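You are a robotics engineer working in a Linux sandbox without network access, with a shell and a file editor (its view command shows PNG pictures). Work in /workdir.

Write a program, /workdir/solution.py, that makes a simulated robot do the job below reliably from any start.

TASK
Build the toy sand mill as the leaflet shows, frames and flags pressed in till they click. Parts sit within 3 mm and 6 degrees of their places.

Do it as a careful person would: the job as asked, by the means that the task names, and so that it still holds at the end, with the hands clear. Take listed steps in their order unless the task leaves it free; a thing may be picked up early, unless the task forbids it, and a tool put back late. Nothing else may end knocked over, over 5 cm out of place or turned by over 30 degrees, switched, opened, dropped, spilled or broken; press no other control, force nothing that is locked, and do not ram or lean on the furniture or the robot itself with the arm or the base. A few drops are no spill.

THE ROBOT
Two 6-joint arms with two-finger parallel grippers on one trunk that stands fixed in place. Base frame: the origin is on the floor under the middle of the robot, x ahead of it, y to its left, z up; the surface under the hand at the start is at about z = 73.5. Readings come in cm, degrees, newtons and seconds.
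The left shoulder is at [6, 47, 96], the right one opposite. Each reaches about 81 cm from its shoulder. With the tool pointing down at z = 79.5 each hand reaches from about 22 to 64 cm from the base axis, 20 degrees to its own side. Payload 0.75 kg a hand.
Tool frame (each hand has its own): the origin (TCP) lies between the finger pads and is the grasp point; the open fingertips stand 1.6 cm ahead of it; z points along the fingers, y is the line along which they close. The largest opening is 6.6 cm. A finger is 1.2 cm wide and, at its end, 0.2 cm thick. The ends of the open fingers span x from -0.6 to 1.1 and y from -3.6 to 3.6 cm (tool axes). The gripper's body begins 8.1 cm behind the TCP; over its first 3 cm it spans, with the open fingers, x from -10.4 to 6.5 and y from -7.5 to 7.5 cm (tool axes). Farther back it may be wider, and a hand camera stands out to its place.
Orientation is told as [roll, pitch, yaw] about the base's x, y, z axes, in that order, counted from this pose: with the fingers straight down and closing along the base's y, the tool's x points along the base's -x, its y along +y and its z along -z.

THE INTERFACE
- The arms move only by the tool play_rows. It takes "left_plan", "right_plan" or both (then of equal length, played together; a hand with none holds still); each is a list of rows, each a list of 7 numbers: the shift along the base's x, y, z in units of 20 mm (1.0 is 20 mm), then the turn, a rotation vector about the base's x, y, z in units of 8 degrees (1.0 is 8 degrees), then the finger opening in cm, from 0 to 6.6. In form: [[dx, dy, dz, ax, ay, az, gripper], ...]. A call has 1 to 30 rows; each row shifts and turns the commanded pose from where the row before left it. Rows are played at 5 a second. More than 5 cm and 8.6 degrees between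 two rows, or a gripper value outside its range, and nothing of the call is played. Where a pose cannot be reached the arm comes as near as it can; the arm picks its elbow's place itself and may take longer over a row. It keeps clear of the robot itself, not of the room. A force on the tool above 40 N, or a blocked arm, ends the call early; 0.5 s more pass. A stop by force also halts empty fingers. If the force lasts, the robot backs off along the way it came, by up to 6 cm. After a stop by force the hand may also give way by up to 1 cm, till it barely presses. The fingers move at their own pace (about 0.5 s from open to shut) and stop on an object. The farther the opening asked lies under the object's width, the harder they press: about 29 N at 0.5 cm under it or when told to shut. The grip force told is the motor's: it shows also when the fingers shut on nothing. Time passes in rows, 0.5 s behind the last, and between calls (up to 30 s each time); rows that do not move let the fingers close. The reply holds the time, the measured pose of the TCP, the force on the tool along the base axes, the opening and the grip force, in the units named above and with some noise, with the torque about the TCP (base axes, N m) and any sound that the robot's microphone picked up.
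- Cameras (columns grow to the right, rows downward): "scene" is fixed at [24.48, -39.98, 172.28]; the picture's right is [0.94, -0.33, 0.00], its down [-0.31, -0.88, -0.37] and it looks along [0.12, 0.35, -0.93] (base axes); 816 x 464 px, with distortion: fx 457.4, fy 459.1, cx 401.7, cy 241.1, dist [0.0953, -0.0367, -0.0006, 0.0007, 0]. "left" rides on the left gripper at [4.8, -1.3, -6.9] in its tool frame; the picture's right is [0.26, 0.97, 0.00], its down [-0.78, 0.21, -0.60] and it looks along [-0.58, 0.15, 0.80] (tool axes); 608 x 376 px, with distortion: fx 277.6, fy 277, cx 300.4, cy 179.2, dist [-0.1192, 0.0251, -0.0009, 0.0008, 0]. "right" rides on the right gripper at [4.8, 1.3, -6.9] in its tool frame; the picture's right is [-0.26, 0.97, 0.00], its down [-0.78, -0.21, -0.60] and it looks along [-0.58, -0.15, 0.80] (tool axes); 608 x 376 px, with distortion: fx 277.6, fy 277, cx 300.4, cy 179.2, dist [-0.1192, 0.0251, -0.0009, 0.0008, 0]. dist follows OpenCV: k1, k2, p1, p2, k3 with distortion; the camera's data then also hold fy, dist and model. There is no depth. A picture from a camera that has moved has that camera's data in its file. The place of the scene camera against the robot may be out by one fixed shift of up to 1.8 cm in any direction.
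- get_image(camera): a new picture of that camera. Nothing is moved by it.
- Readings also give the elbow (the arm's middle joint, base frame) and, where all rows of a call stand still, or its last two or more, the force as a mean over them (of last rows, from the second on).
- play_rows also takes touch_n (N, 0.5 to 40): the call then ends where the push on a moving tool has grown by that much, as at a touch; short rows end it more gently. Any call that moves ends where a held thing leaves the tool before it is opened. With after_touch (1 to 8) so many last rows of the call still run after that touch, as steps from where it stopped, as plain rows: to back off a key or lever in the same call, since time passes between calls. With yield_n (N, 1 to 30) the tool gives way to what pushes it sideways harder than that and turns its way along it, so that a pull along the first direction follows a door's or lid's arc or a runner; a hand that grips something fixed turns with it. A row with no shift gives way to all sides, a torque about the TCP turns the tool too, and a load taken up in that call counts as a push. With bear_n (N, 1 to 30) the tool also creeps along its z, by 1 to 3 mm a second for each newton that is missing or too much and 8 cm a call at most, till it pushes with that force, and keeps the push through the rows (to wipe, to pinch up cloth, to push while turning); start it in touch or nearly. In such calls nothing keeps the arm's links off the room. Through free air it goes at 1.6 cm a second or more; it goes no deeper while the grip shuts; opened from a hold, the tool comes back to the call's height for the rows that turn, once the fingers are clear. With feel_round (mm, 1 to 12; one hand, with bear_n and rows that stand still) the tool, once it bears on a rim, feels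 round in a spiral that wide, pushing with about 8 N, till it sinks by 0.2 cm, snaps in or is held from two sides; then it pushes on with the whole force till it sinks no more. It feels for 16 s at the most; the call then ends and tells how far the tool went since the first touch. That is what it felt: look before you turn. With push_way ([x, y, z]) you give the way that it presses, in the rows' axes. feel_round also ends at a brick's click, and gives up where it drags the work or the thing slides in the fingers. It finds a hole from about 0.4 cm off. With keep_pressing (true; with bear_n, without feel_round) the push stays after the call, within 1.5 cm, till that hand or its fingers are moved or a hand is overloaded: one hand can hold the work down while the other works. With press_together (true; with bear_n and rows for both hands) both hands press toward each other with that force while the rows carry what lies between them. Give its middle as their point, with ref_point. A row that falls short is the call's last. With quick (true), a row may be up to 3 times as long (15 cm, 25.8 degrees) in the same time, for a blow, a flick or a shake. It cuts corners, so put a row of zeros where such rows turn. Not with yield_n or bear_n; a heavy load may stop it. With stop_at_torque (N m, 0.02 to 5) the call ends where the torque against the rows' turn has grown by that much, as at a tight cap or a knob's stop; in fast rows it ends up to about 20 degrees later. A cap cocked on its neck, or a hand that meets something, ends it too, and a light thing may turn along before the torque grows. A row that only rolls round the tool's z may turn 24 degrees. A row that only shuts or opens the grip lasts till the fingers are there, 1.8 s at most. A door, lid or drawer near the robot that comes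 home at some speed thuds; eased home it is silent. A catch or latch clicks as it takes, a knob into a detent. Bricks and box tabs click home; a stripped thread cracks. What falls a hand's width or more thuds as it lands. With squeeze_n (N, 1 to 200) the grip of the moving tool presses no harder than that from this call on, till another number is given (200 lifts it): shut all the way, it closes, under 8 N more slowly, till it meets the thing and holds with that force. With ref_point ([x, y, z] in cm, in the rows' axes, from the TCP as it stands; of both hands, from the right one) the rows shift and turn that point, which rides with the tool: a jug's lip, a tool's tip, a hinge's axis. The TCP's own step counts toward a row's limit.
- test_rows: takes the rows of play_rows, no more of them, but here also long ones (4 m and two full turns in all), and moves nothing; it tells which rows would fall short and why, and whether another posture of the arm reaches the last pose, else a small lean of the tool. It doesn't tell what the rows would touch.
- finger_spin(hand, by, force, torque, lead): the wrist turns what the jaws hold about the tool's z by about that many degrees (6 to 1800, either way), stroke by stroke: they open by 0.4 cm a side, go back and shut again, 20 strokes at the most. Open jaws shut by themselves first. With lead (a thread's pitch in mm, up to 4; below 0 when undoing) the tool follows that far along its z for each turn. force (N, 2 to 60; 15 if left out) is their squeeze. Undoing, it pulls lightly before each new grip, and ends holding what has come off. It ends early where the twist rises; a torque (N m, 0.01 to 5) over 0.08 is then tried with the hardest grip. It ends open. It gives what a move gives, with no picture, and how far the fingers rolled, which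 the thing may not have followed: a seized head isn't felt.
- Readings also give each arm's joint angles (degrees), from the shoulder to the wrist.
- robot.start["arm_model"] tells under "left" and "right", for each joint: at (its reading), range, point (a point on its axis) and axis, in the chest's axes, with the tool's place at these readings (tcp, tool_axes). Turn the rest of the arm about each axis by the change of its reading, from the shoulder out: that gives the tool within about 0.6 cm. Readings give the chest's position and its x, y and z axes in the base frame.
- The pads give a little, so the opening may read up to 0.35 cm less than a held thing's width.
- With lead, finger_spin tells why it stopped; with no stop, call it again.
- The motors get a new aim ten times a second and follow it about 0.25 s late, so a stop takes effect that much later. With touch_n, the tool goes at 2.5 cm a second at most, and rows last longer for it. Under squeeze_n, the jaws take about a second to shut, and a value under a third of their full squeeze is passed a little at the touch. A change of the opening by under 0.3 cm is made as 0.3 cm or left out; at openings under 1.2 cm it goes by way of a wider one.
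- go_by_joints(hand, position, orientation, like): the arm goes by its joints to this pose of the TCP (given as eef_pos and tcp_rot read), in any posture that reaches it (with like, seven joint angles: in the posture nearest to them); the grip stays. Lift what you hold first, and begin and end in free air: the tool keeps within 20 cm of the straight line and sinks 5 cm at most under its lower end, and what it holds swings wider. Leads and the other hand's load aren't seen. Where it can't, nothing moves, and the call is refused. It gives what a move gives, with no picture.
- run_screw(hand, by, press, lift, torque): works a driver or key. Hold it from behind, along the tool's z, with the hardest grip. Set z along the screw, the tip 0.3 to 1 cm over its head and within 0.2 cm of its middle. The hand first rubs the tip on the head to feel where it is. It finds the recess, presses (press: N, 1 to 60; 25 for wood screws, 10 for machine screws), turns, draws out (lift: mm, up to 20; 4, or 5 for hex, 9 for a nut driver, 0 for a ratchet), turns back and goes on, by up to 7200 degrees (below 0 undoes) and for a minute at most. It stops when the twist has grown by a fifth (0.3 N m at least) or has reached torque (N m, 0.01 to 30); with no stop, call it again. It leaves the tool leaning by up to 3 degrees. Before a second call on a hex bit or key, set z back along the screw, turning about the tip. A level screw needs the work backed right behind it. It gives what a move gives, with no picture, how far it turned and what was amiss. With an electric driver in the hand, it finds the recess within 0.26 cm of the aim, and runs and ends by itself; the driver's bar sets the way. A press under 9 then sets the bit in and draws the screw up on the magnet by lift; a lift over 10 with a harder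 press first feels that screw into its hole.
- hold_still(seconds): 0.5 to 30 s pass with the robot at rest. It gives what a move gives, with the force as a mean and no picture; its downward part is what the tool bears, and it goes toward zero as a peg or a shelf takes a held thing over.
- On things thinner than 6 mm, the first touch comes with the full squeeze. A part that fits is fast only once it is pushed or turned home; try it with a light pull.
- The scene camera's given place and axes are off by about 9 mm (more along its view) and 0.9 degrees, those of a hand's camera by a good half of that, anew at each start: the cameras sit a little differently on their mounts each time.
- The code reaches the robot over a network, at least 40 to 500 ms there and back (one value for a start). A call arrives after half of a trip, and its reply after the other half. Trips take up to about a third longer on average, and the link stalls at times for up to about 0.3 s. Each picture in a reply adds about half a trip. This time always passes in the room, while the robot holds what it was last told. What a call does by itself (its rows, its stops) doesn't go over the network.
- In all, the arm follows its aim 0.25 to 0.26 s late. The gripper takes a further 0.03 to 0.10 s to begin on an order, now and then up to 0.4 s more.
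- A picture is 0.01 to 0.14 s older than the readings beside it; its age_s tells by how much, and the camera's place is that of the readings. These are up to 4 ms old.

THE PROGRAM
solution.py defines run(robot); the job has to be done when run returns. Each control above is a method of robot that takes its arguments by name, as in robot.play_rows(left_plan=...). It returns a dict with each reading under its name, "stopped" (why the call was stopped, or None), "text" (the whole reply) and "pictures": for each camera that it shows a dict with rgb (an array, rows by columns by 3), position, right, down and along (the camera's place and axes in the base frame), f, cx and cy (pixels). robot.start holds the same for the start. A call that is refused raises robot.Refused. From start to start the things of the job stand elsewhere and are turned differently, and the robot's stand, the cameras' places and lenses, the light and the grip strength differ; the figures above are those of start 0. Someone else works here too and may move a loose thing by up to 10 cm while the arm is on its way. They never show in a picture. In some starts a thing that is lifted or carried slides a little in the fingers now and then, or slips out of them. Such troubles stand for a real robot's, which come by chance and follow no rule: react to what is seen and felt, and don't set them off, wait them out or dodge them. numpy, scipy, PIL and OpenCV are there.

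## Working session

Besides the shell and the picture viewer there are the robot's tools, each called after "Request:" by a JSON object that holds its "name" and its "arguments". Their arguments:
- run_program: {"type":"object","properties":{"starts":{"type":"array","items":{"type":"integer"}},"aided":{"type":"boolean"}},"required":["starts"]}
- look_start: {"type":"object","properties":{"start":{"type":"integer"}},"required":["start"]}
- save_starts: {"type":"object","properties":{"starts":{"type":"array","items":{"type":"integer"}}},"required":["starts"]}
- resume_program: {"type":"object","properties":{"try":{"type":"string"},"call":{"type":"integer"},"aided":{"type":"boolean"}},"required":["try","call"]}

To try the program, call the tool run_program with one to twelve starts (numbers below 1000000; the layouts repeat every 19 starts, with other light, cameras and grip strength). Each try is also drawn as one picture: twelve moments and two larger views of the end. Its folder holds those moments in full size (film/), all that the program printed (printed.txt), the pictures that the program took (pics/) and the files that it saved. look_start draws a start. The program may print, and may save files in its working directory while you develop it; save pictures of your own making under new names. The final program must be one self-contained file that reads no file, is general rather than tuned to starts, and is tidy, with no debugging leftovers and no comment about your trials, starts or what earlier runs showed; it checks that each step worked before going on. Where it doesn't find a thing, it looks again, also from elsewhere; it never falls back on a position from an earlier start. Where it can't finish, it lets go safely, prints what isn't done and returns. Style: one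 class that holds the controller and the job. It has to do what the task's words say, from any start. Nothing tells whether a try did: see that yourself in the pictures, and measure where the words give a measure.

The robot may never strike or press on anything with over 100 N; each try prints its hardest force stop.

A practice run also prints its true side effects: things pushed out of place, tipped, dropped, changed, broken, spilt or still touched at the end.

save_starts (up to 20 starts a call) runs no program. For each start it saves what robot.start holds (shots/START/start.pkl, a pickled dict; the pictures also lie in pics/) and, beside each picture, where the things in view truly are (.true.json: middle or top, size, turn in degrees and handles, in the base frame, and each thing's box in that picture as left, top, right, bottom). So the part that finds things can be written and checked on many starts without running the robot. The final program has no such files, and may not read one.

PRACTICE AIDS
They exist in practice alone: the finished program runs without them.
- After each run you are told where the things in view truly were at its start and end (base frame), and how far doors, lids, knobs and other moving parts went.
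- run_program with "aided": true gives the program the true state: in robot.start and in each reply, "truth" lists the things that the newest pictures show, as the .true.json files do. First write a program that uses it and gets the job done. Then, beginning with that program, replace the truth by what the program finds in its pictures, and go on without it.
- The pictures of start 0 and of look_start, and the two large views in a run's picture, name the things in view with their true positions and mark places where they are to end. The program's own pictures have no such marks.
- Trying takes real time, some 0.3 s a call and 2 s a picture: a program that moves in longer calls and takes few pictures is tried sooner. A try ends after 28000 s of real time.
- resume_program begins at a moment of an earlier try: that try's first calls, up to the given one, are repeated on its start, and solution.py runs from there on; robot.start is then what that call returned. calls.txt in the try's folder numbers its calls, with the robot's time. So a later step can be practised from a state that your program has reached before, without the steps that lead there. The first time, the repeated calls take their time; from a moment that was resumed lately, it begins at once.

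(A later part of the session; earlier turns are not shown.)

```bash
cd /workdir && sed -n 278,552p src/g_robot.py
```

```text
        heights = points[:, 2] - floor_under(self.boards, points)
        return cKDTree(points[np.abs(heights + 0.4) > 0.65], balanced_tree=False)

    def room(self, balls, tree):
        """The room that a hand has beyond what it needs.  The fingertips may touch the floor."""
        centres, radius, need = balls[:, :3], balls[:, 3], balls[:, 4]
        beside = tree.query(centres, eps=0.1, distance_upper_bound=7.5)[0]
        if self.boards:
            beside = np.minimum(beside, off_the_clutter(centres - self.middle()))
        return (np.minimum(beside, centres[:, 2] - floor_under(self.boards, centres) + 0.6) - radius - need).min()

    def other_arm(self, arm):
        other = self.arms[OTHER[arm.hand]]
        return arm_balls(other.hand, other.q, other.width)

    def route(self, arm, tool):
        """The lowest way to a pose over all that stands between: joint stops, and whether it is clear."""
        hand, tree, load = arm.hand, self.obstacles(), self.load_of(arm)
        its_balls, width = self.other_arm(arm), max(arm.width, arm.opening)
        points = load and apply(load.pose, thinned(load.kind.cloud, 1.2))
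        end, best = inverse(hand, tool), None
        if overstretched(end):
            raise RuntimeError(f"the {hand} arm does not reach that far")
        for more in (None, 0, 3, 6, 10, 14, 19, 25):
            top = max(arm.pose[2, 3], tool[2, 3]) + (more or 0)
            stops = [inverse(hand, raised(hand, p, top - p[2, 3])) for p in (arm.pose, tool) if top > p[2, 3] + 0.5]
            stops = [np.clip(q, JOINT_LOW, JOINT_HIGH) for q in stops if more is not None] + [end]
            balls = [arm_balls(hand, q, width, points) for q in [arm.q] + joint_path(hand, [arm.q] + stops, 2.5)]
            gaps = np.array([gap_between(each, its_balls) for each in balls])
            spare = np.array([self.room(each, tree) for each in balls])
            gone = np.cumsum([0] + [norm(b - a, axis=1).mean() for a, b in zip(balls, balls[1:])])
            need = np.minimum(np.minimum(spare[0] + 0.25 * gone, spare[-1] + 0.25 * (gone[-1] - gone)) - 0.5, 2.0)
            margin = min((spare - need).min(), (gaps.min() + 1 - min(HANDS_APART, gaps[0])) / 2)
            if margin > -0.1:
                return stops, True
            if not best or margin > best[0] + 0.1:
                best = margin, stops
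        return best[1], False

    def travel(self, arm, tool):
        """Takes a hand to a pose in free air.  The other one, if it is empty, makes way where it has to."""
        stops, clear = self.route(arm, tool)
        other = self.arms[OTHER[arm.hand]]
        close = gap_between(arm_balls(arm.hand, arm.q, arm.width), self.other_arm(arm)) < HANDS_APART - 1.5
        if (close or not clear) and not self.load_of(other) and norm(offset(other.pose, self.parked(other))[:3]) > 3:
            with suppress(RuntimeError):
                self.glide(other, self.route(other, self.parked(other))[0], 3.0)
            stops, _ = self.route(arm, tool)
        self.glide(arm, stops, 2.2 if self.load_of(arm) else 3.5)
        if norm(offset(arm.pose, tool)[:3]) > 0.35:
            self.reset_command(arm)

    @staticmethod
    def parked(arm):
        return pose((32, -38 * SIDE[arm.hand], 103), attitude(18 * SIDE[arm.hand]))

    def park(self, arm):
        self.travel(arm, self.parked(arm))

    # ---------------------------------------------------------------------------- fine moves

    def nudge(self, arm, tool, point):
        """One short step toward a pose, mainly for a point given in the tool's axes.  Returns what is left."""
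        here, there = arm.pose @ pose(point), tool @ pose(point)
        weight = np.array([50, 50, 30, 3, 3, 4])
        slope = np.vstack([weight[:, None] * jacobian(arm.hand, arm.q, here[:3, 3]), 1.4 * np.eye(6)])
        limits = tuple(JOINT_RANGE + arm.bias + lag(arm.q, 0.0) - arm.q)
        way = lsq_linear(slope, np.r_[weight * offset(here, there), np.zeros(6)], limits, "bvls").x
        self.glide(arm, [arm.q + way], 0.7, 1)
        return offset(arm.pose @ pose(point), there)

    def settle(self, arm, tool, point, tolerance, tries=5):
        """Steps till the point is within the tolerance and the hand is straight.  If joints stick, aims beyond."""
        beyond, last = 0 * Z, 0 * Z
        for _ in range(tries):
            error = self.nudge(arm, moved(tool, beyond), point)
            aside = (error[:3] - beyond) * (1, 1, 0)
            if norm(aside) < tolerance and abs(error[2]) < 0.25 and norm(error[3:]) < 1:
                break
            stuck = norm(aside - last) < 0.5 * norm(last)
            beyond, last = np.clip(beyond + 0.8 * aside, -0.25, 0.25) * stuck, aside

    def lift(self, arm, by, step=0.5):
        """Moves the hand straight from where it is."""
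        count = int(norm(by) / 1.5) + 1
        stops = [inverse(arm.hand, moved(arm.pose, by * (k + 1) / count)) for k in range(count)]
        if any(map(overstretched, stops)):
            stops = [inverse(arm.hand, raised(arm.hand, arm.pose, by[2]))]
        self.glide(arm, stops, step)

    def push(self, arm, q, point, force, rows=3):
        """Winds up the soft joints so that, at these angles, a point presses with this force and no other."""
        slope = jacobian(arm.hand, q, point)[:3]
        wind = np.degrees(np.degrees(slope.T @ force) / 100 / SPRING)
        start, end = inverse(arm.hand, arm.command), inverse(arm.hand, self.command_for(arm, q + wind, wind))
        self.play(arm, [forward(arm.hand, each) for each in np.linspace(start, end, rows + 1)[1:]])

    # ------------------------------------------------------------------------------ planning

    @staticmethod
    def site(its_pose, base=None, supports=()):
        """A place for a part, in the axes of its base."""
        return SimpleNamespace(pose=its_pose, base=base, supports=supports)

    @staticmethod
    def site_pose(site):
        """Where a site is now, following the parts on which it lies."""
        shifts = [offset(site.pose, each.pose @ inv(each.seat) @ site.pose).reshape(2, 3)
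                  * [[1], [each.kind.axis is None]] for each in site.supports]
        return carrier_of(site) @ moved(site.pose, *np.mean(shifts or [np.zeros((2, 3))], 0))

    def way_in(self, part, site, hand):
        """The shifts from a site through which a hand brings a part: from above and from its own side.

        The funnel and the sieve come down beside the mill and go in level, under a pennant.
        """
        along, across = carrier_of(site)[:3, :2].T
        inward = unit((SHOULDER[hand] - self.site_pose(site)[:3, 3]) * (1, 1, 0))
        sideways = np.cross(Z, inward)
        lead = 0.8 * inward + np.copysign(0.65, sideways @ along) * sideways
        way = [1.6 * lead + 2.2 * Z, 1.1 * lead + 0.9 * Z]
        if site.base is self.basin and part.kind.name in ("funnel", "sieve"):
            beside = along + np.copysign(3.2, across @ inward) * across
            way = [beside + 4.5 * Z, beside + 0.55 * Z, 0.55 * beside + 0.4 * Z]
        return np.array(way + [0.55 * lead + 0.38 * Z]) + part.kind.entry * Z

    def sunk(self, points, inset=-0.15):
        """How far the lowest of these points is under the floor."""
        return (floor_under(self.boards, points, inset) - points[:, 2]).max()

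    def grounded(self, part):
        """The place of a loose part.  If it lies on its side, a small error of its height is taken out."""
        depth = self.sunk(apply(part.pose, part.kind.cloud), 0.5)
        return moved(part.pose, depth * Z) if abs(depth) < 0.7 and part.pose[2, 2] < 0.9 else part.pose

    def hold_option(self, hand, tool, width, way):
        """What a tool pose and its way cost the arm, with the joint angles along it."""
        if tool[2, 2] > -0.3 or abs(tool[2, 1]) > 0.65 or posture(hand, tool) is None:
            return np.inf, tool, ()
        rise = max(self.sunk(apply(tool, fingertips(width))), 0)
        joints = [posture(hand, moved(tool, shift)) for shift in (rise * Z, *way)]
        lean, slope = 1 + tool[2, 2], tool[2, 1]
        cost = max(map(strain, joints)) + 2 * lean + 40 * max(lean - 0.42, 0) + 12 * slope ** 2 + 60 * slope ** 4
        cost += (6 * rise if rise < 0.4 else np.inf) + 1.5 * max(2.5 - off_the_body(moved(tool, way[0])), 0)
        cost += sum(4 * (norm(offset(tool, bad).reshape(2, 3), axis=1) < (8, 20)).all() for bad in self.bad_poses)
        return cost, tool, joints

    def holds(self, part, place, ways, slack, grips=None, least=-0.2):
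        """The hands and grips that can hold a part in this place and along each hand's way, with cost and tool pose."""
        place = levelled(part.kind, place)
        tree, around, found = self.obstacles(part, [thing(part.kind, place)]), self.obstacles(part), {}
        hands = [hand for hand in ways if norm(place[:3, 3] - SHOULDER[hand]) < 82]
        twins = [pose()] if part is self.basin else part.kind.twins
        for hand, each in product(hands, grips or part.kind.grips):
            width, best = min(each.width + slack, WIDEST), np.inf
            options = [self.hold_option(hand, place @ twin @ each.tool, width, ways[hand]) for twin in twins]
            for cost, tool, joints in sorted(options, key=lambda option: option[0]):
                if cost >= best:
                    break
                spare = self.room(arm_balls(hand, joints[0], width), tree)
                for q in joints[1:] if spare > least else ():
                    spare = min(spare, self.room(arm_balls(hand, q, each.width), around))
                cost += 14 * max(0.4 - spare, 0) ** 2
                if spare > least and cost < best:
                    best, found[hand, id(each)] = cost, SimpleNamespace(cost=cost + each.cost / 2, tool=tool, grip=each)
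        return found

    def site_holds(self, part, site):
        """The same for a site and the way into it."""
        ways, in_mill = {hand: self.way_in(part, site, hand)[:-1] for hand in SIDE}, site.base is self.basin
        grips = [each for each in part.kind.grips if each.final or not in_mill]
        return self.holds(part, self.site_pose(site), ways, LEAST_SLACK if in_mill else SLACK, grips)

    @staticmethod
    def link(here, there):
        """The cheapest hold that two places have in common, and its cost."""
        return min(((here[key].cost + there[key].cost, key) for key in here if key in there), default=(np.inf, None))

    def free_spots(self, part):
        """Level spots with room around them, the best first, each with the height of its floor."""
        spots = np.array([(x, y, TABLE + 2) for x in np.arange(max(self.near_edge(), 27), 51) for y in range(-56, 48)])
        room = np.min([self.obstacles(part).query(spots)[0], off_the_clutter(spots - self.middle()) - 6,
                       norm(spots[:, :2], axis=1) - 28], 0).clip(max=10)
        for board in self.boards:
            room[np.abs(off_board(board, spots)) < 0.5 * (part.kind.mesh.high - part.kind.mesh.low).max()] = 0
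        shoulder = min(SHOULDER.values(), key=lambda each: norm(each - middle_of(part)))
        merit = room - 0.4 * np.maximum(np.abs(norm((spots - shoulder)[:, :2], axis=1) - 40) - 6, 0)
        merit -= 0.04 * norm(spots - middle_of(part), axis=1)
        for _ in range(4):
            spot = spots[merit.argmax()]
            merit[norm(spots - spot, axis=1) < 8] = -np.inf
            yield np.r_[spot[:2], floor_under(self.boards, spot[None])]

    def stopovers(self, part):
        """Batches of places where a part can be put down to be taken anew: in its stands, then on free spots."""
        its_kind, tree = part.kind, self.obstacles(part)
        board, stands, yaws = {"flag": (1, FLAG_STANDS, range(0, 360, 45)), "funnel": (1, [FUNNEL_STAND], [0]),
                               "frame": (0, FRAME_STANDS, [90])}.get(its_kind.name.split()[-1], (0, (), ()))
        board = self.boards[board]
        yield [self.site(pose(stand, turn(yaw * Z)), board) for stand in stands for yaw in yaws
               if tree.query(apply(board.pose, stand + 1.5 * Z))[0] > 1.3]
        places = [place for rest, place in resting_poses(its_kind, 45) if rest or not stands]
        for spot in self.free_spots(part):
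            yield [self.site(moved(place, spot - np.r_[apply(place, its_kind.mesh.middle)[:2], TABLE]))
                   for place in places]

    def plan(self, part, goal):
        """The next move of a part toward a site: the arm, the grip, the tool pose and where it goes first."""
        place, ways = self.grounded(part), dict.fromkeys(SIDE, [2.5 * Z])
        tight = -min(0.4 + 0.1 * len(self.bad_poses), 1.0)
        here = self.holds(part, place, ways, SLACK) or self.holds(part, place, ways, LEAST_SLACK, least=tight)
        ends = [SimpleNamespace(site=goal, holds=self.site_holds(part, goal), cost=0.0)]

        def cheapest(start):
            return min(((self.link(start, end.holds)[0] + end.cost, k) for k, end in enumerate(ends)))

        for batch in self.stopovers(part) if here and part is not self.basin else ():
            if cheapest(here)[0] < 14 + 10 * (len(ends) > 1):
                break
            stops = [SimpleNamespace(site=site, holds=self.site_holds(part, site), cost=np.inf) for site in batch]
            ends += stops
            for stop in ends[1:] * 2:
                stop.cost = min(stop.cost, cheapest(stop.holds)[0] + 4)
        cost, best = cheapest(here)
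        if cost == np.inf:
            self.lose(part, "cannot be taken to its place from where it seems to lie")
        key = self.link(here, ends[best].holds)[1]
        return self.arms[key[0]], here[key].grip, here[key].tool, ends[best].site

    # ------------------------------------------------------------------------------- picking

    def spot(self, arm, part, tool):
        """Finds a loose part, where it was or nearby, with the hand at this pose close to it.  Returns the view."""
        arm.opening = WIDEST
        self.travel(arm, tool)
        view, others, middle = self.look(arm), self.others(part), middle_of(part)
        shift = shift_to_fit(view, [part], middle, 1.2)
        finds = [thing(part.kind, moved(part.pose, shift)) for _ in range(2)]
        for find, reaches in zip(finds, ((10, 6, 4, 3, 2), (4, 4, 3, 2))):
            refine(find, [view], others, reaches)
        best = max(finds, key=likelihood)
        rival = search([view], part.kind, others, middle[:2] + [[-12], [12]])
        if rival and likelihood(rival) > 1.25 * likelihood(best):
            best = rival
        if best.merit < 0.28:
            self.lose(part, "is not where it was")
        part.pose = nearest_twin(part.kind, best.pose, part.pose)
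        return view

    def come_near(self, part, goal):
        """Plans a move and looks at the part from close by, anew if that shows it elsewhere."""
        for limit in (8, 14, 20):
            arm, hold, tool, site = self.plan(part, goal)
            planned, middle, yaw = part.pose, middle_of(part), heading(tool[:, 1]) - 90
            yaw += np.copysign(30, wrap(heading(middle - SHOULDER[arm.hand]) - yaw))
            vantage = self.vantage(arm, middle, yaw, 19)
            view = self.spot(arm, part, raised(arm.hand, tool, 10) if vantage is None else vantage)
            if posture(arm.hand, self.grasp(part, hold, tool)) is None:
                self.bad_poses.append(tool)
            elif (misfit(part.kind, part.pose, planned) < (2, limit)).all():
                arm.hold = hold
                return arm, tool, site, view
        return self.lose(part, "looks different each time")

    @staticmethod
    def grasp(part, hold, planned):
        """The tool pose for a grip that is most like the planned one.

        The fingers are set side by side if they nearly are.  A hand that has little room leans just as planned.
        """
        tool = nearest_twin(part.kind, part.pose, planned @ inv(hold.tool)) @ hold.tool
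        tips, closing = tool @ pose(FINGERTIP * Z), tool[:3, 1]
        if planned[2, 2] > -0.75 or not hold.final:
            tips[:3, :3] = turn((heading(closing) - heading(planned[:, 1])) * Z) @ planned[:3, :3]
        elif abs(closing[2]) < 0.35:
```

```bash
cd /workdir && ls runs/029_start199/pics | grep png | sed -n '100,175p' | tr '\n' ' '; echo; grep -n get_image runs/029_start199/calls.txt | awk '{print NR, $1, $2}' | sed -n '108,150p' | tr '\n' ';'
```

```text
403_left.png 411_left.png 418_right.png 419_left.png 423_right.png 424_left.png 436_right.png 437_left.png 442_right.png 443_left.png 457_right.png 458_left.png 462_right.png 463_left.png 476_right.png 477_left.png 481_right.png 482_left.png 495_right.png 496_left.png 500_right.png 501_left.png 514_right.png 515_left.png 519_right.png 520_left.png 532_right.png 533_left.png 537_right.png 538_left.png 550_right.png 551_left.png 559_right.png 560_left.png 562_right.png 565_right.png 567_right.png 571_right.png 574_left.png 576_left.png 578_left.png 580_left.png 582_left.png 584_left.png 586_left.png 588_left.png 590_left.png 592_right.png 595_right.png 597_right.png 599_right.png 601_right.png 603_right.png 605_right.png 607_right.png 609_right.png 612_left.png 614_left.png 616_left.png 619_left.png 621_left.png 623_left.png 625_left.png 627_left.png 629_left.png 631_right.png 633_right.png 635_right.png 637_right.png 639_right.png 641_right.png 644_right.png 646_right.png 648_right.png 651_left.png 653_left.png 
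108 417:417 548.2;109 421:421 553.1;110 422:422 553.3;111 434:434 568.7;112 435:435 568.8;113 439:439 574.9;114 440:440 575.0;115 452:452 595.1;116 453:453 595.2;117 457:457 601.5;118 458:458 601.6;119 470:470 621.8;120 471:471 621.9;121 475:475 626.8;122 476:476 626.9;123 488:488 645.6;124 489:489 645.8;125 493:493 650.9;126 494:494 651.0;127 505:505 662.2;128 506:506 662.3;129 514:514 674.4;130 515:515 674.5;131 517:517 679.5;132 520:520 683.6;133 522:522 686.4;134 525:525 696.6;135 528:528 703.5;136 530:530 704.8;137 532:532 707.2;138 534:534 711.9;139 536:536 714.6;140 538:538 717.0;141 540:540 720.4;142 542:542 722.6;143 544:544 725.8;144 546:546 727.7;145 548:548 730.7;146 550:550 733.1;147 552:552 736.9;148 554:554 739.0;149 556:556 742.3;150 558:558 747.7;
```

```bash
cd /workdir && cat > tmp/mont.py <<'E'
import sys,cv2,numpy as np,os
run=sys.argv[1]; C=int(os.environ.get('C',3)); S=float(os.environ.get('S',0.7))
ims=[]
for n in sys.argv[2:]:
    import glob
    f=glob.glob(f'runs/{run}/pics/{int(n):03d}_*.png')[0]
    im=cv2.imread(f); im=cv2.resize(im,None,fx=S,fy=S,interpolation=cv2.INTER_AREA)
    cv2.putText(im,os.path.basename(f),(5,15),0,0.5,(0,255,255),1); ims.append(im)
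while len(ims)%C: ims.append(ims[0]*0)
cv2.imwrite('tmp/m.png',np.vstack([np.hstack(ims[i:i+C]) for i in range(0,len(ims),C)]))
E
C=3 S=0.8 python tmp/mont.py 029_start199 411 418 419 423 424 436 437 476 477 550 551 559
```

```text
(no output)
```

View /workdir/tmp/m.png

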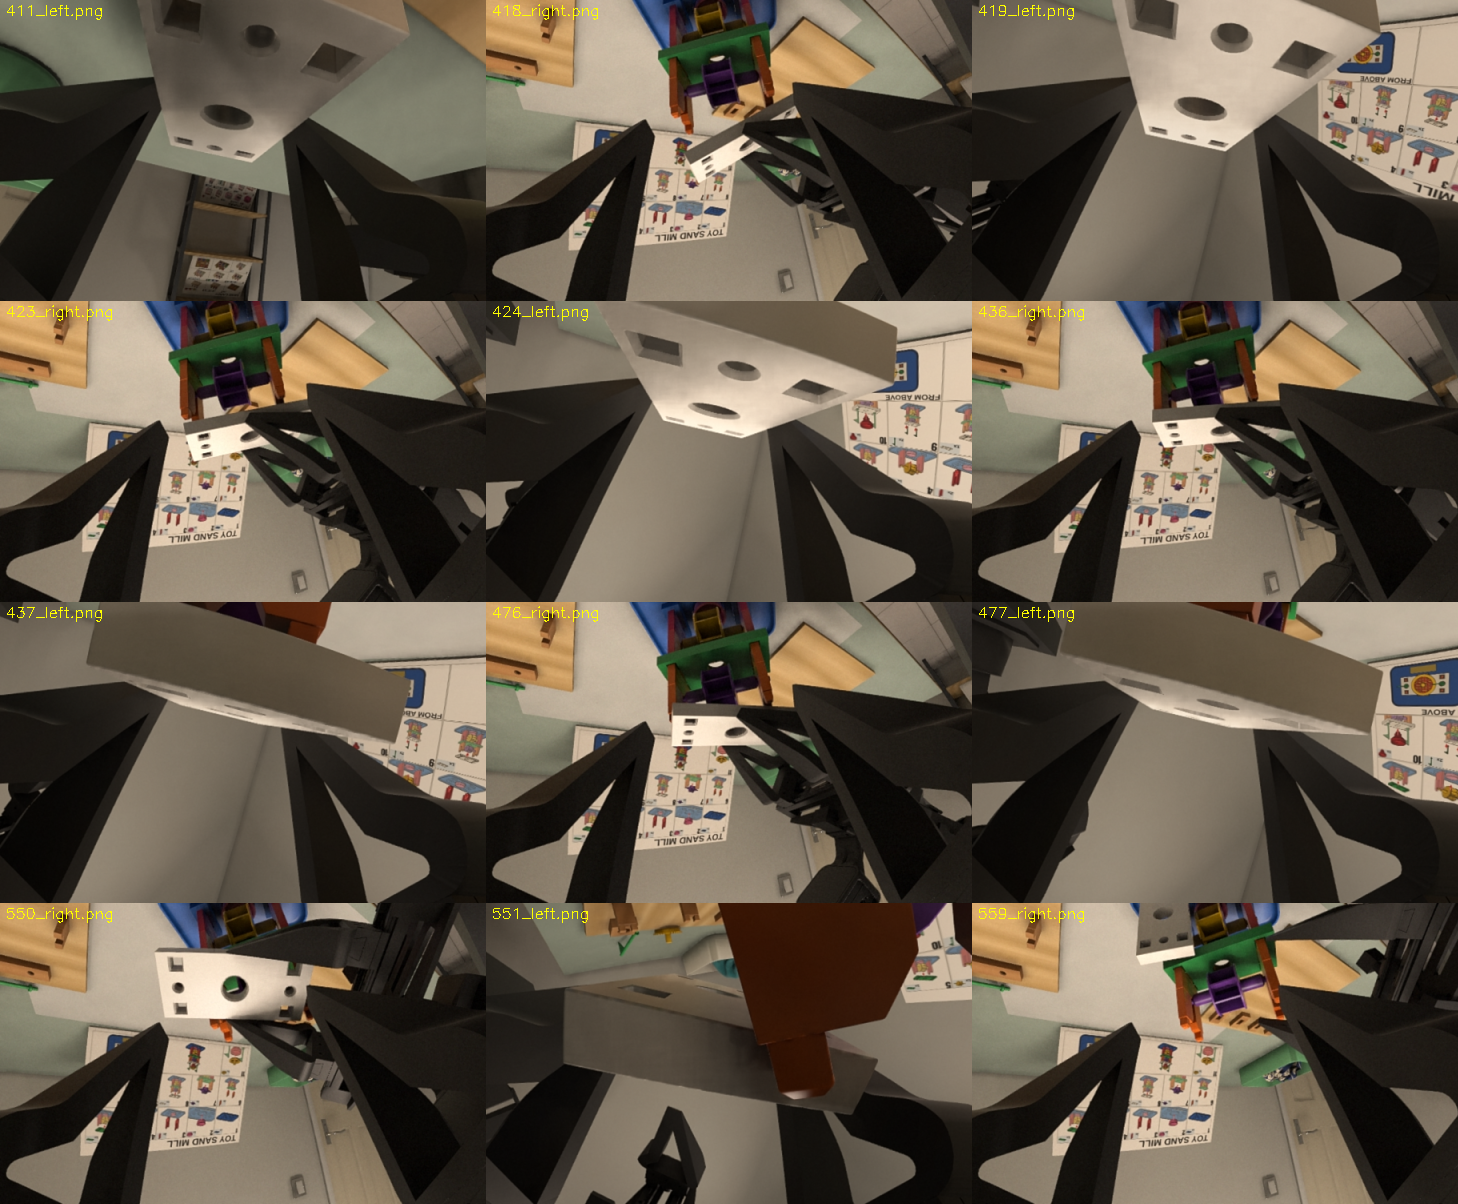

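```bash
cd /workdir && ./build.sh t_full.py && cat src/e_vision.py | sed -n '/^def fit_held/,$p' | head -150; grep -n "^def " src/e_vision.py src/f_search.py
```

```text
2128 solution.py
src/e_vision.py:13:def soft(value, width):
src/e_vision.py:17:def white_of(rgb):
src/e_vision.py:25:def make_view(picture, white, camera_pose):
src/e_vision.py:38:def finger_pixels(view, tool, width):
src/e_vision.py:49:def add_hands(view, own, tools, widths):
src/e_vision.py:60:def hue_mask(view, middle, tolerance, least):
src/e_vision.py:66:def colour_mask(view, colour, pure=False):
src/e_vision.py:86:def project(view, points):
src/e_vision.py:98:def pixels_of(view, points):
src/e_vision.py:102:def sample(image, pixels):
src/e_vision.py:111:def in_picture(view, pixels, margin=4):
src/e_vision.py:115:def screen_of(shape, relative):
src/e_vision.py:129:def behind(screen, points):
src/e_vision.py:139:def visible_edges(view, parts, spacing=4.0):
src/e_vision.py:175:def edge_pixels(view, part, points, along):
src/e_vision.py:183:def best_peak(response, steps, reach, liking=1.0):
src/e_vision.py:194:def colour_steps(view, colour, pixels, normals, reach):
src/e_vision.py:205:def sharp_steps(view, colour, pixels, normals, rim, outline, reach):
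src/e_vision.py:223:def loosen(each, shift, rotation, prior=None):
src/e_vision.py:229:def measure(view, edges, reach):
src/e_vision.py:247:def floor_push(part, boards):
src/e_vision.py:256:def adjust(free, matches, scale, boards):
src/e_vision.py:289:def fit(views, parts, reaches=(12, 7, 4, 2.5, 2), spacing=4.0, boards=()):
src/e_vision.py:313:def best_shift(view, edge_sets, reach):
src/f_search.py:8:def cells_of(view, points):
src/f_search.py:15:def silhouette(view, shape, place, flatten, canvas):
src/f_search.py:23:def cover(view, parts):
src/f_search.py:32:def evidence(view, colour, others, level, pure=False):
src/f_search.py:44:def overlap(view, part, others):
src/f_search.py:55:def resting_poses(its_kind, step):
src/f_search.py:65:def has_hole(patch):
src/f_search.py:70:def patches(view, its_kind, others, region):
src/f_search.py:94:def guesses(view, its_kind, others, region):
src/f_search.py:118:def refine(part, views, others, reaches=(10, 6, 4, 3, 2)):
src/f_search.py:133:def fit_held(part, view):
src/f_search.py:148:def shift_to_fit(view, parts, point, reach):
src/f_search.py:154:def fit_site(views, base, group, part):
src/f_search.py:182:def search(views, its_kind, others, region=TABLE_TOP):
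src/f_search.py:206:def best_spin(find, views, others):
src/f_search.py:215:def likelihood(find):
src/f_search.py:222:def convincing(find):
```

Request:
{"name": "run_program", "arguments": {"starts": [199], "aided": true}}

```text
start 199: the program ran to its end; ended at 1224 s after 937 calls; force stops 0; side effects: none; picture: runs/030_start199/film.png
truly, at the start (base frame, cm): blue mill basin middle [54.7, -6.8, 74.3], turned 151.0 degrees; pink catch cup middle [31.8, 8.0, 75.3], turned 138.0 degrees; large yellow wheel middle [34.6, -27.7, 78.1], turned -90.0 degrees; green mill deck middle [33.1, 25.5, 75.0], turned 83.0 degrees; small purple wheel middle [44.1, -27.7, 77.4], turned -90.0 degrees; white mill deck middle [47.9, 35.1, 74.6], turned -81.0 degrees; red mill funnel middle [59.4, -37.2, 75.9], turned -149.0 degrees; yellow mill sieve middle [45.0, -45.0, 75.5], turned -74.0 degrees; tall red frame middle [53.0, 27.2, 79.6], turned -90.0 degrees; tall red frame middle [53.0, 15.6, 79.6], turned -90.0 degrees; short orange frame middle [53.0, 21.4, 78.5], turned -90.0 degrees; short orange frame middle [53.0, 9.8, 78.5], turned -90.0 degrees; green flag middle [57.8, -32.3, 74.5], turned 167.0 degrees; green flag middle [37.6, -48.4, 74.2], turned -112.0 degrees; wheel board middle [44.0, -32.5, 76.0], turned -90.0 degrees; frame board middle [44.0, 18.5, 74.5], turned -90.0 degrees
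truly, at the end (base frame, cm): blue mill basin middle [35.7, -10.8, 74.3], turned -39.0 degrees; pink catch cup middle [35.7, -10.8, 74.8], turned 162.0 degrees; large yellow wheel middle [35.7, -10.7, 79.3], turned -39.0 degrees; green mill deck middle [35.7, -10.7, 83.7], turned 141.0 degrees; small purple wheel middle [35.7, -10.7, 87.2], turned -39.0 degrees; white mill deck middle [35.8, -10.8, 90.7], turned 141.0 degrees; red mill funnel middle [35.8, -10.8, 92.8], turned -16.0 degrees; yellow mill sieve middle [35.8, -10.8, 96.0], turned -20.0 degrees; tall red frame middle [39.0, -13.4, 79.1], turned -39.0 degrees; tall red frame middle [32.5, -8.2, 79.1], turned -39.0 degrees; short orange frame middle [39.0, -13.4, 87.2], turned -39.0 degrees; short orange frame middle [32.5, -8.1, 87.2], turned -39.0 degrees; green flag middle [39.8, -14.0, 94.7], turned -39.0 degrees; green flag middle [33.2, -8.8, 94.7], turned -39.0 degrees; wheel board middle [44.0, -32.5, 76.0], turned -90.0 degrees; frame board middle [44.0, 18.5, 74.5], turned -90.0 degrees
[937 t1224 cpu203] 8:miss; 8:miss; 8:miss; 8:miss; 8:miss; 8:miss; 8:miss; 8:the white deck does not go in; 8:miss; 8:miss; 8:miss; 8:miss; 8:miss; 8:miss; 8:miss; 8:the white deck does not go in; 8:miss; 8:miss
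```

```bash
cd /workdir && cat tmp/fl.sh; W=220 tmp/fl.sh 030_start199 8 9 'plan|MISHAP|fit|miss' | head -70
```

```text
#!/bin/bash
# fl.sh RUN fromstep tostep pattern
sed -n "/^STEP $2 /,/^STEP $3 /p" /workdir/runs/$1/log.txt | grep -E "${4:-^ plan|MISHAP|placed|STEP|lower}" | sed 's/; the commanded pose.*//; s/ basin \[.*//; s/  */ /g' | cut -c1-${W:-190}
 plan [340 t455 cpu100] white deck [47.13 35.57 74.43] left [47.2 35.3 75.7] yaw99 tilt30 roll-1 w 5.2 direct
 fit#68 white deck s0.81 n157 [ 0.01 -0.17 0.05 -0.35 1.24 -0.1 ] | views [0.81]
 fit#69 white deck s0.81 n158 [ 0.01 -0.17 0.05 -0.36 1.26 -0.1 ] | views [0.81]
 fit#70 white deck s0.89 n338 [-0.07 0.09 -0.01 0.43 -0.07 -0.13] | views [0.8 1. ]
 fit#71 white deck held s0.81 n119 [ 0.12 -0.08 -0.08 0.31 0.55 -0.31] | views [0.81]
 fit#72 white deck held s0.34 n60 [ 0.61 -0.11 -0.53 9.05 1.94 12.22] | views [0.34]
 fit#73 white deck held s0.13 n26 [-0.75 -0.12 -0.24 -1.54 -3.24 -2.32] | views [0.13]
 fit#74 white deck held s0.02 n3 [-0.02 -0.03 -0.49 -7.88 11.75 -6.67] | views [0.02]
 fit#75 white deck held s0.21 n43 [-0.61 0.01 0.05 -9.21 -7.31 -5.75] | views [0.21]
 fit#76 white deck held s0.09 n33 [-0.17 -0.14 -0.04 0.91 -1.41 -1.74] | base s0.97 [ 0.2 0.15 0.12 0.13 -0.21 0.16] | views [0.59 0.02]
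 fit#77 white deck held s0.17 n35 [ 0.04 0.05 0.04 -1.89 -4.17 0.47] | views [0.17]
 fit#78 white deck held s0.30 n49 [-0.45 -0.1 0.66 6.44 -0.32 -4.09] | views [0.3]
 fit#79 white deck held s0.01 n1 [-0.24 0.07 0.29 -2.13 -0.61 -0.44] | views [0.01]
 fit#80 white deck held s0.13 n15 [ 0.5 0.04 0.22 0.71 9.77 -1.88] | views [0.13]
 fit#81 white deck held s0.08 n20 [-0.03 -0.05 0.06 6.45 2.57 -2.34] | views [0.08]
 fit#82 white deck held s0.27 n72 [-0.08 -0.03 0.21 -1.46 1.48 2.99] | base s0.92 [-0.22 -0.31 -0.4 -0.06 0.01 -0.07] | views [0.54 0.21]
 fit#83 white deck held s0.31 n80 [-0.09 -0.05 0.21 -1.93 1.58 3.43] | base s0.92 [-0.28 -0.45 -0.01 0.07 0.07 -0.35] | views [0.58 0.27]
 fit#84 white deck held s0.38 n62 [-0.27 -0.14 0.07 -2.78 1.54 6.03] | views [0.38]
 fit#85 white deck held s0.34 n49 [ 0.81 0.08 0.14 -0.97 12.92 5.14] | views [0.34]
 fit#86 white deck held s0.20 n27 [ 0.01 -0.02 0.13 -7.42 -1.39 0.89] | views [0.2]
 fit#87 white deck held s0.11 n24 [ -0.4 -0.14 0.09 3.65 -10.5 2.19] | views [0.11]
 fit#88 white deck held s0.05 n7 [ 0.6 -0.09 0.37 2.42 2.79 3.75] | views [0.05]
 fit#89 white deck held s0.11 n28 [-0.19 -0.07 -0.26 -0.11 -3.6 2.06] | base s1.00 [ 0.36 0.05 0.21 -0.23 -0.15 2.55] | views [0.66 0.04]
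 fit#90 white deck held s0.12 n33 [-0.23 -0.02 -0.12 1.57 -1.15 -0.15] | base s1.00 [-0.09 0.17 0.1 -0.24 -0.3 3.55] | views [0.66 0.17]
 fit#91 white deck held s0.69 n66 [ 0.36 0.21 0.38 0.74 16.66 5.7 ] | views [0.69]
 fit#92 white deck held s0.04 n5 [ 0.04 0.01 -0.04 -0.02 7.35 5.85] | views [0.04]
 fit#93 white deck held s0.41 n57 [ 0.26 -0. -0.07 0.3 -0.52 3.64] | views [0.41]
 fit#94 white deck held s0.05 n9 [-0.23 -0. -0.19 -0.7 3.63 2.64] | views [0.05]
 fit#95 white deck held s0.02 n2 [ 0.13 -0.15 -0.01 -4.47 -3.87 0.94] | views [0.02]
 fit#96 white deck held s0.52 n128 [-0.07 0.29 -0.03 -1.92 0.77 -1.45] | base s0.97 [ 0.16 -0.06 0.59 -0.09 0.4 -1.24] | views [0.73 0.45]
 fit#97 white deck held s0.40 n95 [-0.16 0.3 0.06 0.16 0.4 -3.69] | base s0.97 [ 0.05 0.1 0.14 0.16 0.09 -1.05] | views [0.7 0.44]
 fit#98 white deck held s0.67 n91 [-0.1 0.01 0.1 0.61 0.93 4.54] | views [0.67]
 fit#99 white deck held s0.46 n43 [ 0.76 0.28 -0.11 -0.87 14.58 -5.39] | views [0.46]
 fit#100 white deck held s0.05 n5 [ 0.16 -0. 0.19 2.46 0.94 -4.91] | views [0.05]
 fit#101 white deck held s0.02 n3 [ 0.04 0.02 0.07 -3.66 6.66 -1.92] | views [0.02]
 fit#102 white deck held s0.01 n1 [ 0.3 0.02 0.08 2.35 -3.77 -0.58] | views [0.01]
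 fit#103 white deck held s0.61 n162 [-0.07 0.22 0.11 -2.75 0. -1.7 ] | base s0.97 [ 0.35 -0.19 0.56 0.09 0.09 1.1 ] | views [0.7 0.56]
 fit#104 white deck held s0.61 n163 [ 0.13 0.13 -0.21 -0.52 0. -0.33] | base s0.97 [ 0.09 0.11 0.03 -0.08 0.05 0.37] | views [0.69 0.56]
 fit#105 white deck held s0.57 n149 [ 0.13 0.14 -0.2 -0.56 0. -0.35] | base s0.97 [-0.05 0.14 0.41 -0.19 -0.15 0.55] | views [0.68 0.59]
 fit#106 white deck held s0.47 n125 [ 0.04 0.25 -0.06 -1.29 0. -0.86] | base s0.97 [ 0.13 -0.06 -0.38 -0.08 0.07 -0.46] | views [0.56 0.62]
 fit#107 white deck held s0.47 n115 [-0. 0.49 0.01 -2.77 -0.03 -1.9 ] | base s0.97 [ 0.5 -0.08 -0.01 0.26 -0.02 -0.01] | views [0.58 0.63]
 fit#108 white deck held s0.46 n108 [-0.03 0.19 0.1 -2.24 -0.06 -2.22] | base s0.94 [ 0.23 -0.21 0.11 -0.11 0.05 -0.12] | views [0.52 0.64]
 fit#109 white deck held s0.44 n106 [ 0.14 0.22 -0.19 -3.15 -0.01 -2.35] | base s0.97 [0.02 0.02 0.08 0.07 0.13 0.12] | views [0.51 0.66]
 fit#110 white deck held s0.64 n74 [-0.04 0.06 0.1 0.55 -0.1 -0.25] | views [0.64]
 fit#111 white deck held s0.09 n6 [ 0.2 0.02 0.09 -5.2 10. -4.88] | views [0.09]
 fit#112 white deck held s0.07 n7 [ 0.05 -0.04 0.02 2.42 -3.52 -5.28] | views [0.07]
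 fit#113 white deck held s0.04 n5 [-0. -0.07 -0. 0.92 4.1 -3.34] | views [0.04]
 fit#114 white deck held s0.05 n5 [ 0.28 -0.08 -0.14 -5.45 -3.45 -4.66] | views [0.05]
 fit#115 white deck held s0.41 n103 [ 0.07 0.19 -0.08 -1.98 0.01 -1.52] | base s0.97 [ 0.28 -0.26 0.04 0.02 -0.06 1.45] | views [0.53 0.54]
 fit#116 white deck held s0.43 n104 [-0.03 0.35 0.06 -1.97 0.02 -1.31] | base s0.97 [ 0.38 0.03 -0.05 -0.22 0.06 1.44] | views [0.54 0.56]
 fit#117 white deck held s0.50 n62 [-0. 0.04 0.06 0.33 -0.13 -0.73] | views [0.5]
 fit#118 white deck held s0.04 n4 [ 0.12 -0.07 -0.08 5.21 -2.51 -10.57] | views [0.04]
 fit#119 white deck held s0.06 n7 [ -0.02 -0.05 0.04 -1.8 -4.78 -11.94] | views [0.06]
 fit#120 white deck held s0.03 n4 [ 0.25 -0.02 -0.12 -2.26 2.98 -5.13] | views [0.03]
 fit#121 white deck held s0.02 n2 [ 0.06 -0.12 -0.08 -4.6 -1.44 -1.79] | views [0.02]
 fit#122 white deck held s0.38 n88 [ 0.1 0.29 -0.15 -3.31 -0.07 -2.17] | base s0.97 [ 0.19 -0.05 0.01 0.09 -0.09 0.13] | views [0.53 0.54]
 fit#123 white deck held s0.52 n55 [ 0.01 0.02 0. -0.1 -0.05 -0.35] | views [0.52]
 fit#124 white deck held s0.06 n6 [ 0.24 -0.03 -0.13 2.61 -0.6 -10.3 ] | views [0.06]
 fit#125 white deck held s0.13 n15 [-0.24 0.05 0.05 2.69 -7.42 -9.52] | views [0.13]
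 fit#126 white deck held s0.05 n7 [ 0.03 0.01 -0.1 -2.31 -0.42 4.51] | views [0.05]
 fit#127 white deck held s0.02 n2 [ 0.09 -0.11 0.01 -8.05 1.25 -3.69] | views [0.02]
 fit#128 white deck held s0.43 n86 [ 0.04 0.08 -0.08 -2.95 0.18 -1.46] | base s0.97 [ 0.5 -0.45 0.14 0.05 -0.08 0.04] | views [0.51 0.57]
 fit#129 white deck held s0.46 n105 [-0.06 0.2 0.04 -3.06 0.39 -0.91] | base s0.97 [ 0.31 -0.21 0.08 -0.09 -0.14 0.19] | views [0.52 0.52]
 fit#130 white deck held s0.33 n83 [ 0.09 0.19 -0.03 -0.12 -0.41 -1.64] | base s0.91 [-0.02 0.08 0.14 0.11 0.16 0.06] | views [0.52 0.35]
 fit#131 white deck held s0.35 n94 [ 0.06 0.09 -0.06 0.43 -0.14 -0.18] | base s0.94 [0.03 0.04 0.38 0.05 0.08 0.18] | views [0.51 0.36]
 fit#132 white deck held s0.41 n57 [-0.03 -0.01 0.1 3.44 -0.28 1.43] | views [0.41]
 fit#133 white deck held s0.05 n5 [ 0.31 -0.02 0.01 -0.56 7.31 -5.94] | views [0.05]
 fit#134 white deck held s0.20 n33 [ -0.55 0. -0.39 0.83 -12.39 -6.82] | views [0.2]
 fit#135 white deck held s0.05 n7 [ 0.24 0.03 -0.22 -2.09 2.46 8.66] | views [0.05]
 fit#136 white deck held s0.05 n7 [-0.13 -0.11 0.13 -1.56 -6.69 -1.93] | views [0.05]
```

```bash
cd /workdir && sed -n 115,230p src/f_search.py; sed -n 220,330p src/e_vision.py
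```

```text
            yield SimpleNamespace(merit=merit, pose=place, rest=rest, view=view)


def refine(part, views, others, reaches=(10, 6, 4, 3, 2)):
    """Fits a part that lies still to several views, as the last of them has it, and rates the fit."""
    views = [copy(view) for view in views]
    for view in views[:-1]:
        loosen(view, 0.12, 0.35)
    loosen(part, 1.0, 10)
    boards = [other for other in others if other.kind.colour == "wood"]
    fit(views, [part], reaches, 2.5 if part.kind.grips else 5.0, boards)
    agreement, in_sight = np.array([overlap(view, part, others) for view in views]).T
    part.merit = part.score * (agreement @ in_sight) / max(in_sight.sum(), 0.8)
    part.last_score = views[-1].score
    if part.kind.name == "flag" and part.pose[2, 2] < 0.7:
        part.pose = squared(part.pose, Z)


def fit_held(part, view):
    """Finds how a part sits in the fingers.  It can slide, roll, and swing about the line along which they close."""
    pads, finds = pose(0.7 * FINGERTIP * Z), []
    for by in (0, -18, 18, -36, 36):
        find = thing(part.kind, pads @ pose(rotation=turn(by * Y)) @ inv(pads) @ part.pose, part.base)
        loosen(find, (0.4, 0.15, 0.4), 8)
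        fit([view], [find], (24, 16, 10, 6, 4, 3, 2))
        find.merit = (0.3 + find.score) * overlap(view, find, [])[0] - abs(by) / 500
        finds.append(find)
        if find.score > 0.7 and find.merit > 0.6:
            break
    best = max(finds, key=lambda each: each.merit)
    part.pose, part.merit = best.pose, best.merit


def shift_to_fit(view, parts, point, reach):
    """The shift across a view, up to about `reach` cm at a point, that lays these parts best on their colours."""
    scale = apply(inv(view.pose), point)[2] / view.focal
    return view.pose[:3, :2] @ (scale * best_shift(view, visible_edges(view, parts), 2 * (reach / abs(scale[0]) // 2)))


def fit_site(views, base, group, part):
    """Fits a base, its group and a part near it.  The last view is trusted; the pose of one before it is not.

    The round parts are centred over the basin, so for them it counts how the play adds up with the height.
    """
    point, free, finds = middle_of(part), (*views, *group, part), []
    for view in views[:-1]:
        view.pose = moved(view.pose, -shift_to_fit(view, group, point, 2.2))
    starts, shift = [each.pose for each in free], shift_to_fit(views[-1], group, point, 1.4)
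    for by in (0 * Z, shift) if norm(shift) > 0.25 else (0 * Z,):
        for each, start in zip(free, starts):
            each.pose = moved(start, by * any(each is other for other in (*views[:-1], base)))
        for view in views[:-1]:
            loosen(view, 0.4, 0.7)
        for each in group:
            if each.seat is not None:
                play = 0.08 + 0.02 * each.seat[2, 3] * (part.kind.axis is Z)
                loosen(each, (play, play, 0.04), 0.7, nearest_twin(each.kind, each.seat, each.pose))
        level = pose((*base.pose[:2, 3], TABLE), turn(heading(base.pose[:, 0]) * Z))
        loosen(base, (0.5, 0.5, 0.35), (0.6, 0.6, 4), level)
        loosen(part, 0.3, 5)
        fit(views, group + [part], (12, 7, 4, 3, 2, 1.5), 3.0)
        merit = sum(view.support * (1 + 0.7 * view.detail / max(view.score, 0.1)) for view in views)
        finds.append((merit, [(each.pose, each.score) for each in free]))
    for each, result in zip(free, max(finds, key=lambda find: find[0])[1]):
        each.pose, each.score = result


def search(views, its_kind, others, region=TABLE_TOP):
    """The best find of a part of this kind in these views, or None."""
    tried, finds = [], []
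    options = [guess for view in views for guess in guesses(view, its_kind, others, region)]
    options.sort(key=lambda guess: -guess.merit)
    for guess in options:
        if guess.merit < max(0.35, options[0].merit - 0.25):
            break
        rivals = [misfit(its_kind, guess.pose, other.pose) for other in tried if other.rest == guess.rest]
        if len(rivals) > 2 or any(shift < 1.5 and rotation < 20 for shift, rotation in rivals):
            continue
        tried.append(guess)
        part = thing(its_kind, guess.pose)
        refine(part, [guess.view], others, (24, 16) * (its_kind.colour in ("wood", "blue")) + (10, 6, 4, 3, 2))
        sights = sorted(((overlap(view, part, others)[1], k) for k, view in enumerate(views) if view is not guess.view))
        more = [views[k] for in_sight, k in sights[-3:] if in_sight > 0.5]
        if more:
            refine(part, more + [guess.view], others)
        finds.append((part, more + [guess.view]))
    for view in views:
        view.masks.clear()
    return best_spin(*max(finds, key=lambda find: likelihood(find[0])), others) if finds else None


def best_spin(find, views, others):
    """A find or, of a flag, a better one that is turned about its pole."""
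    spins = range(30, 360, 30) if find.kind.name == "flag" and find.merit < 0.7 else ()
    spun = [thing(find.kind, find.pose @ pose(rotation=turn(by * Z))) for by in spins]
    for each in spun:
        refine(each, views, others)
    return max([find] + [each for each in spun if each.merit > 1.1 * find.merit], key=lambda each: each.merit)


def likelihood(find):
    """For choosing between finds: inner edges count, and so do lying low and standing upright."""
    bottom = apply(find.pose, find.kind.mesh.corners)[:, 2].min() - TABLE
    afloat, upright = np.clip(max(bottom - 2.0, -0.4 - bottom), 0, 1.5), find.pose[2, 2] > 0.9
    return find.merit * (1 + 0.7 * find.detail / max(find.score, 0.3)) * (1 + 0.1 * upright - 0.2 * afloat)


def convincing(find):
    return find is not None and find.merit > 0.33 and find.detail > 0


    return distance, soft(belongs - 0.35, 0.4) * soft(height - 0.055, 0.07) * np.where(rim, 1.0, 0.6)


def loosen(each, shift, rotation, prior=None):
    """Frees a view or a part for the next fit, with these spreads, each one number or three."""
    each.prior = each.pose if prior is None else prior
    each.stiffness = np.diag(1 / np.r_[np.broadcast_to(shift, 3), np.broadcast_to(rotation, 3)] ** 2)


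def measure(view, edges, reach):
    """Where the picture shows the edges of one part.  What is very near the camera is measured in larger pixels."""
    part = edges.part
    by_colour = reach > 4 and part.kind.colour != "white"
    pick = edges.outline if by_colour else np.ones(len(edges.points), bool)
    points = edges.points[pick]
    if not len(points):
        return None
    pixels, normals = edge_pixels(view, part, points, edges.along[pick])
    zoom = np.maximum(7 / apply(inv(view.pose) @ place_of(part, view), points)[:, 2:], 1)
    if by_colour:
        distance, weight = colour_steps(view, part.kind.colour, pixels, zoom * normals, reach)
    else:
        distance, weight = sharp_steps(view, part.kind.colour, pixels, zoom * normals, edges.rim, edges.outline, reach)
    return SimpleNamespace(view=view, part=part, points=points, normals=normals / zoom, weight=weight, error=distance,
                           outline=edges.outline[pick], target=pixels + zoom * normals * distance[:, None])


def floor_push(part, boards):
    """The terms of the normal equations that keep a loose part from sinking into the table or a board."""
    corners = apply(part.pose, part.kind.mesh.corners)
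    depth = floor_under(boards, corners, 0.5) - 0.15 - corners[:, 2]
    slope = np.c_[0 * corners + Z, np.radians(np.cross(corners - part.pose[:3, 3], Z))][depth > 0]
    weight = 2e4 / max(len(slope), 1)
    return weight * slope.T @ slope, weight * slope.T @ depth[depth > 0]


def adjust(free, matches, scale, boards):
    """One robust Gauss-Newton step for the free poses.  Returns their information matrix."""
    slot = {id(each): slice(6 * k, 6 * k + 6) for k, each in enumerate(free)}
    matrix, vector = np.zeros((6 * len(free), 6 * len(free))), np.zeros(6 * len(free))
    for each in free:
        matrix[slot[id(each)], slot[id(each)]] = each.stiffness
        vector[slot[id(each)]] = each.stiffness @ offset(each.pose, each.prior)
    if boards:
        stiffness, push = floor_push(free[-1], boards)
        matrix[-6:, -6:] += stiffness
        vector[-6:] += push
    for match in matches:
        view, part = match.view, match.part
        world = apply(place_of(part, view), match.points)
        pixels = pixels_of(view, world[None] + np.vstack([0 * Z, 0.01 * np.eye(3)])[:, None])
        slope = ((pixels[1:] - pixels[0]) * match.normals).sum(2).T / 0.01
        match.error = ((match.target - pixels[0]) * match.normals).sum(1)
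        weight = match.weight / (1 + (match.error / scale) ** 2) ** 2 / scale ** 2
        blocks = []
        for each, outer, sign in ((part, carrier_of(part, view), 1), (part.base, pose(), 1), (view, pose(), -1)):
            if id(each) in slot:
                lever = np.radians(np.cross(world - (outer @ each.pose)[:3, 3], slope))
                blocks.append((slot[id(each)], sign * np.c_[slope @ outer[:3, :3], lever @ outer[:3, :3]]))
        for rows, a in blocks:
            vector[rows] += a.T @ (weight * match.error)
            for columns, b in blocks:
                matrix[rows, columns] += a.T @ (weight[:, None] * b)
    step = np.linalg.solve(matrix, vector)
    for each in free:
        each.pose = moved(each.pose, *step[slot[id(each)]].reshape(2, 3))
    return matrix


def fit(views, parts, reaches=(12, 7, 4, 2.5, 2), spacing=4.0, boards=()):
    """Moves the loosened views and parts till the meshes' edges lie on those in the pictures.

    Leaves in each view and part `support`, the count of its outline points that were found, `score`,
    their share, and `detail`, a like measure for the inner edges.  The loosened ones also get
    `spread`, the covariance of their pose.  If the boards are given, the last part lies on them or on the table.
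    """
    free = [each for each in (*views, *parts) if each.stiffness is not None]
    for reach in reaches:
        matches = [measure(view, edges, reach) for view in views for edges in visible_edges(view, parts, spacing)]
        matches = [match for match in matches if match]
        for factor in (1.0, 0.7, 0.55):
            matrix = adjust(free, matches, reach * factor, boards)
    spread = np.linalg.inv(matrix)
    for k, each in enumerate(free):
        each.spread, each.stiffness = spread[6 * k:6 * k + 6, 6 * k:6 * k + 6], None
    for each in (*views, *parts):
        own = [match for match in matches if match.view is each or match.part is each]
        found = np.concatenate([[]] + [(m.weight > 0.3) & (np.abs(m.error) < 1.2) for m in own])
        outline = np.concatenate([[]] + [m.outline for m in own])
        each.support = found @ outline
        each.score, each.detail = np.array([each.support, (found - 0.3) @ (1 - outline)]) / max(outline.sum(), 8)


def best_shift(view, edge_sets, reach):
    """The shift in pixels that lays the outlines best on their colours."""
    steps = np.arange(-reach, reach + 1, 2.0)
    shifts = np.stack(np.meshgrid(steps, steps), -1).reshape(-1, 1, 2)
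    merit = np.zeros(len(shifts))
    for edges in edge_sets:
        pick = edges.outline
        pixels, normals = edge_pixels(view, edges.part, edges.points[pick], edges.along[pick])
        mask = colour_mask(view, edges.part.kind.colour)
        merit += (sample(mask, shifts + pixels - 3 * normals) - sample(mask, shifts + pixels + 3 * normals)).sum(1)
    return shifts[((merit + 1) * (1 - 0.15 * (norm(shifts[:, 0], axis=1) / max(reach, 1)) ** 2)).argmax(), 0]
```

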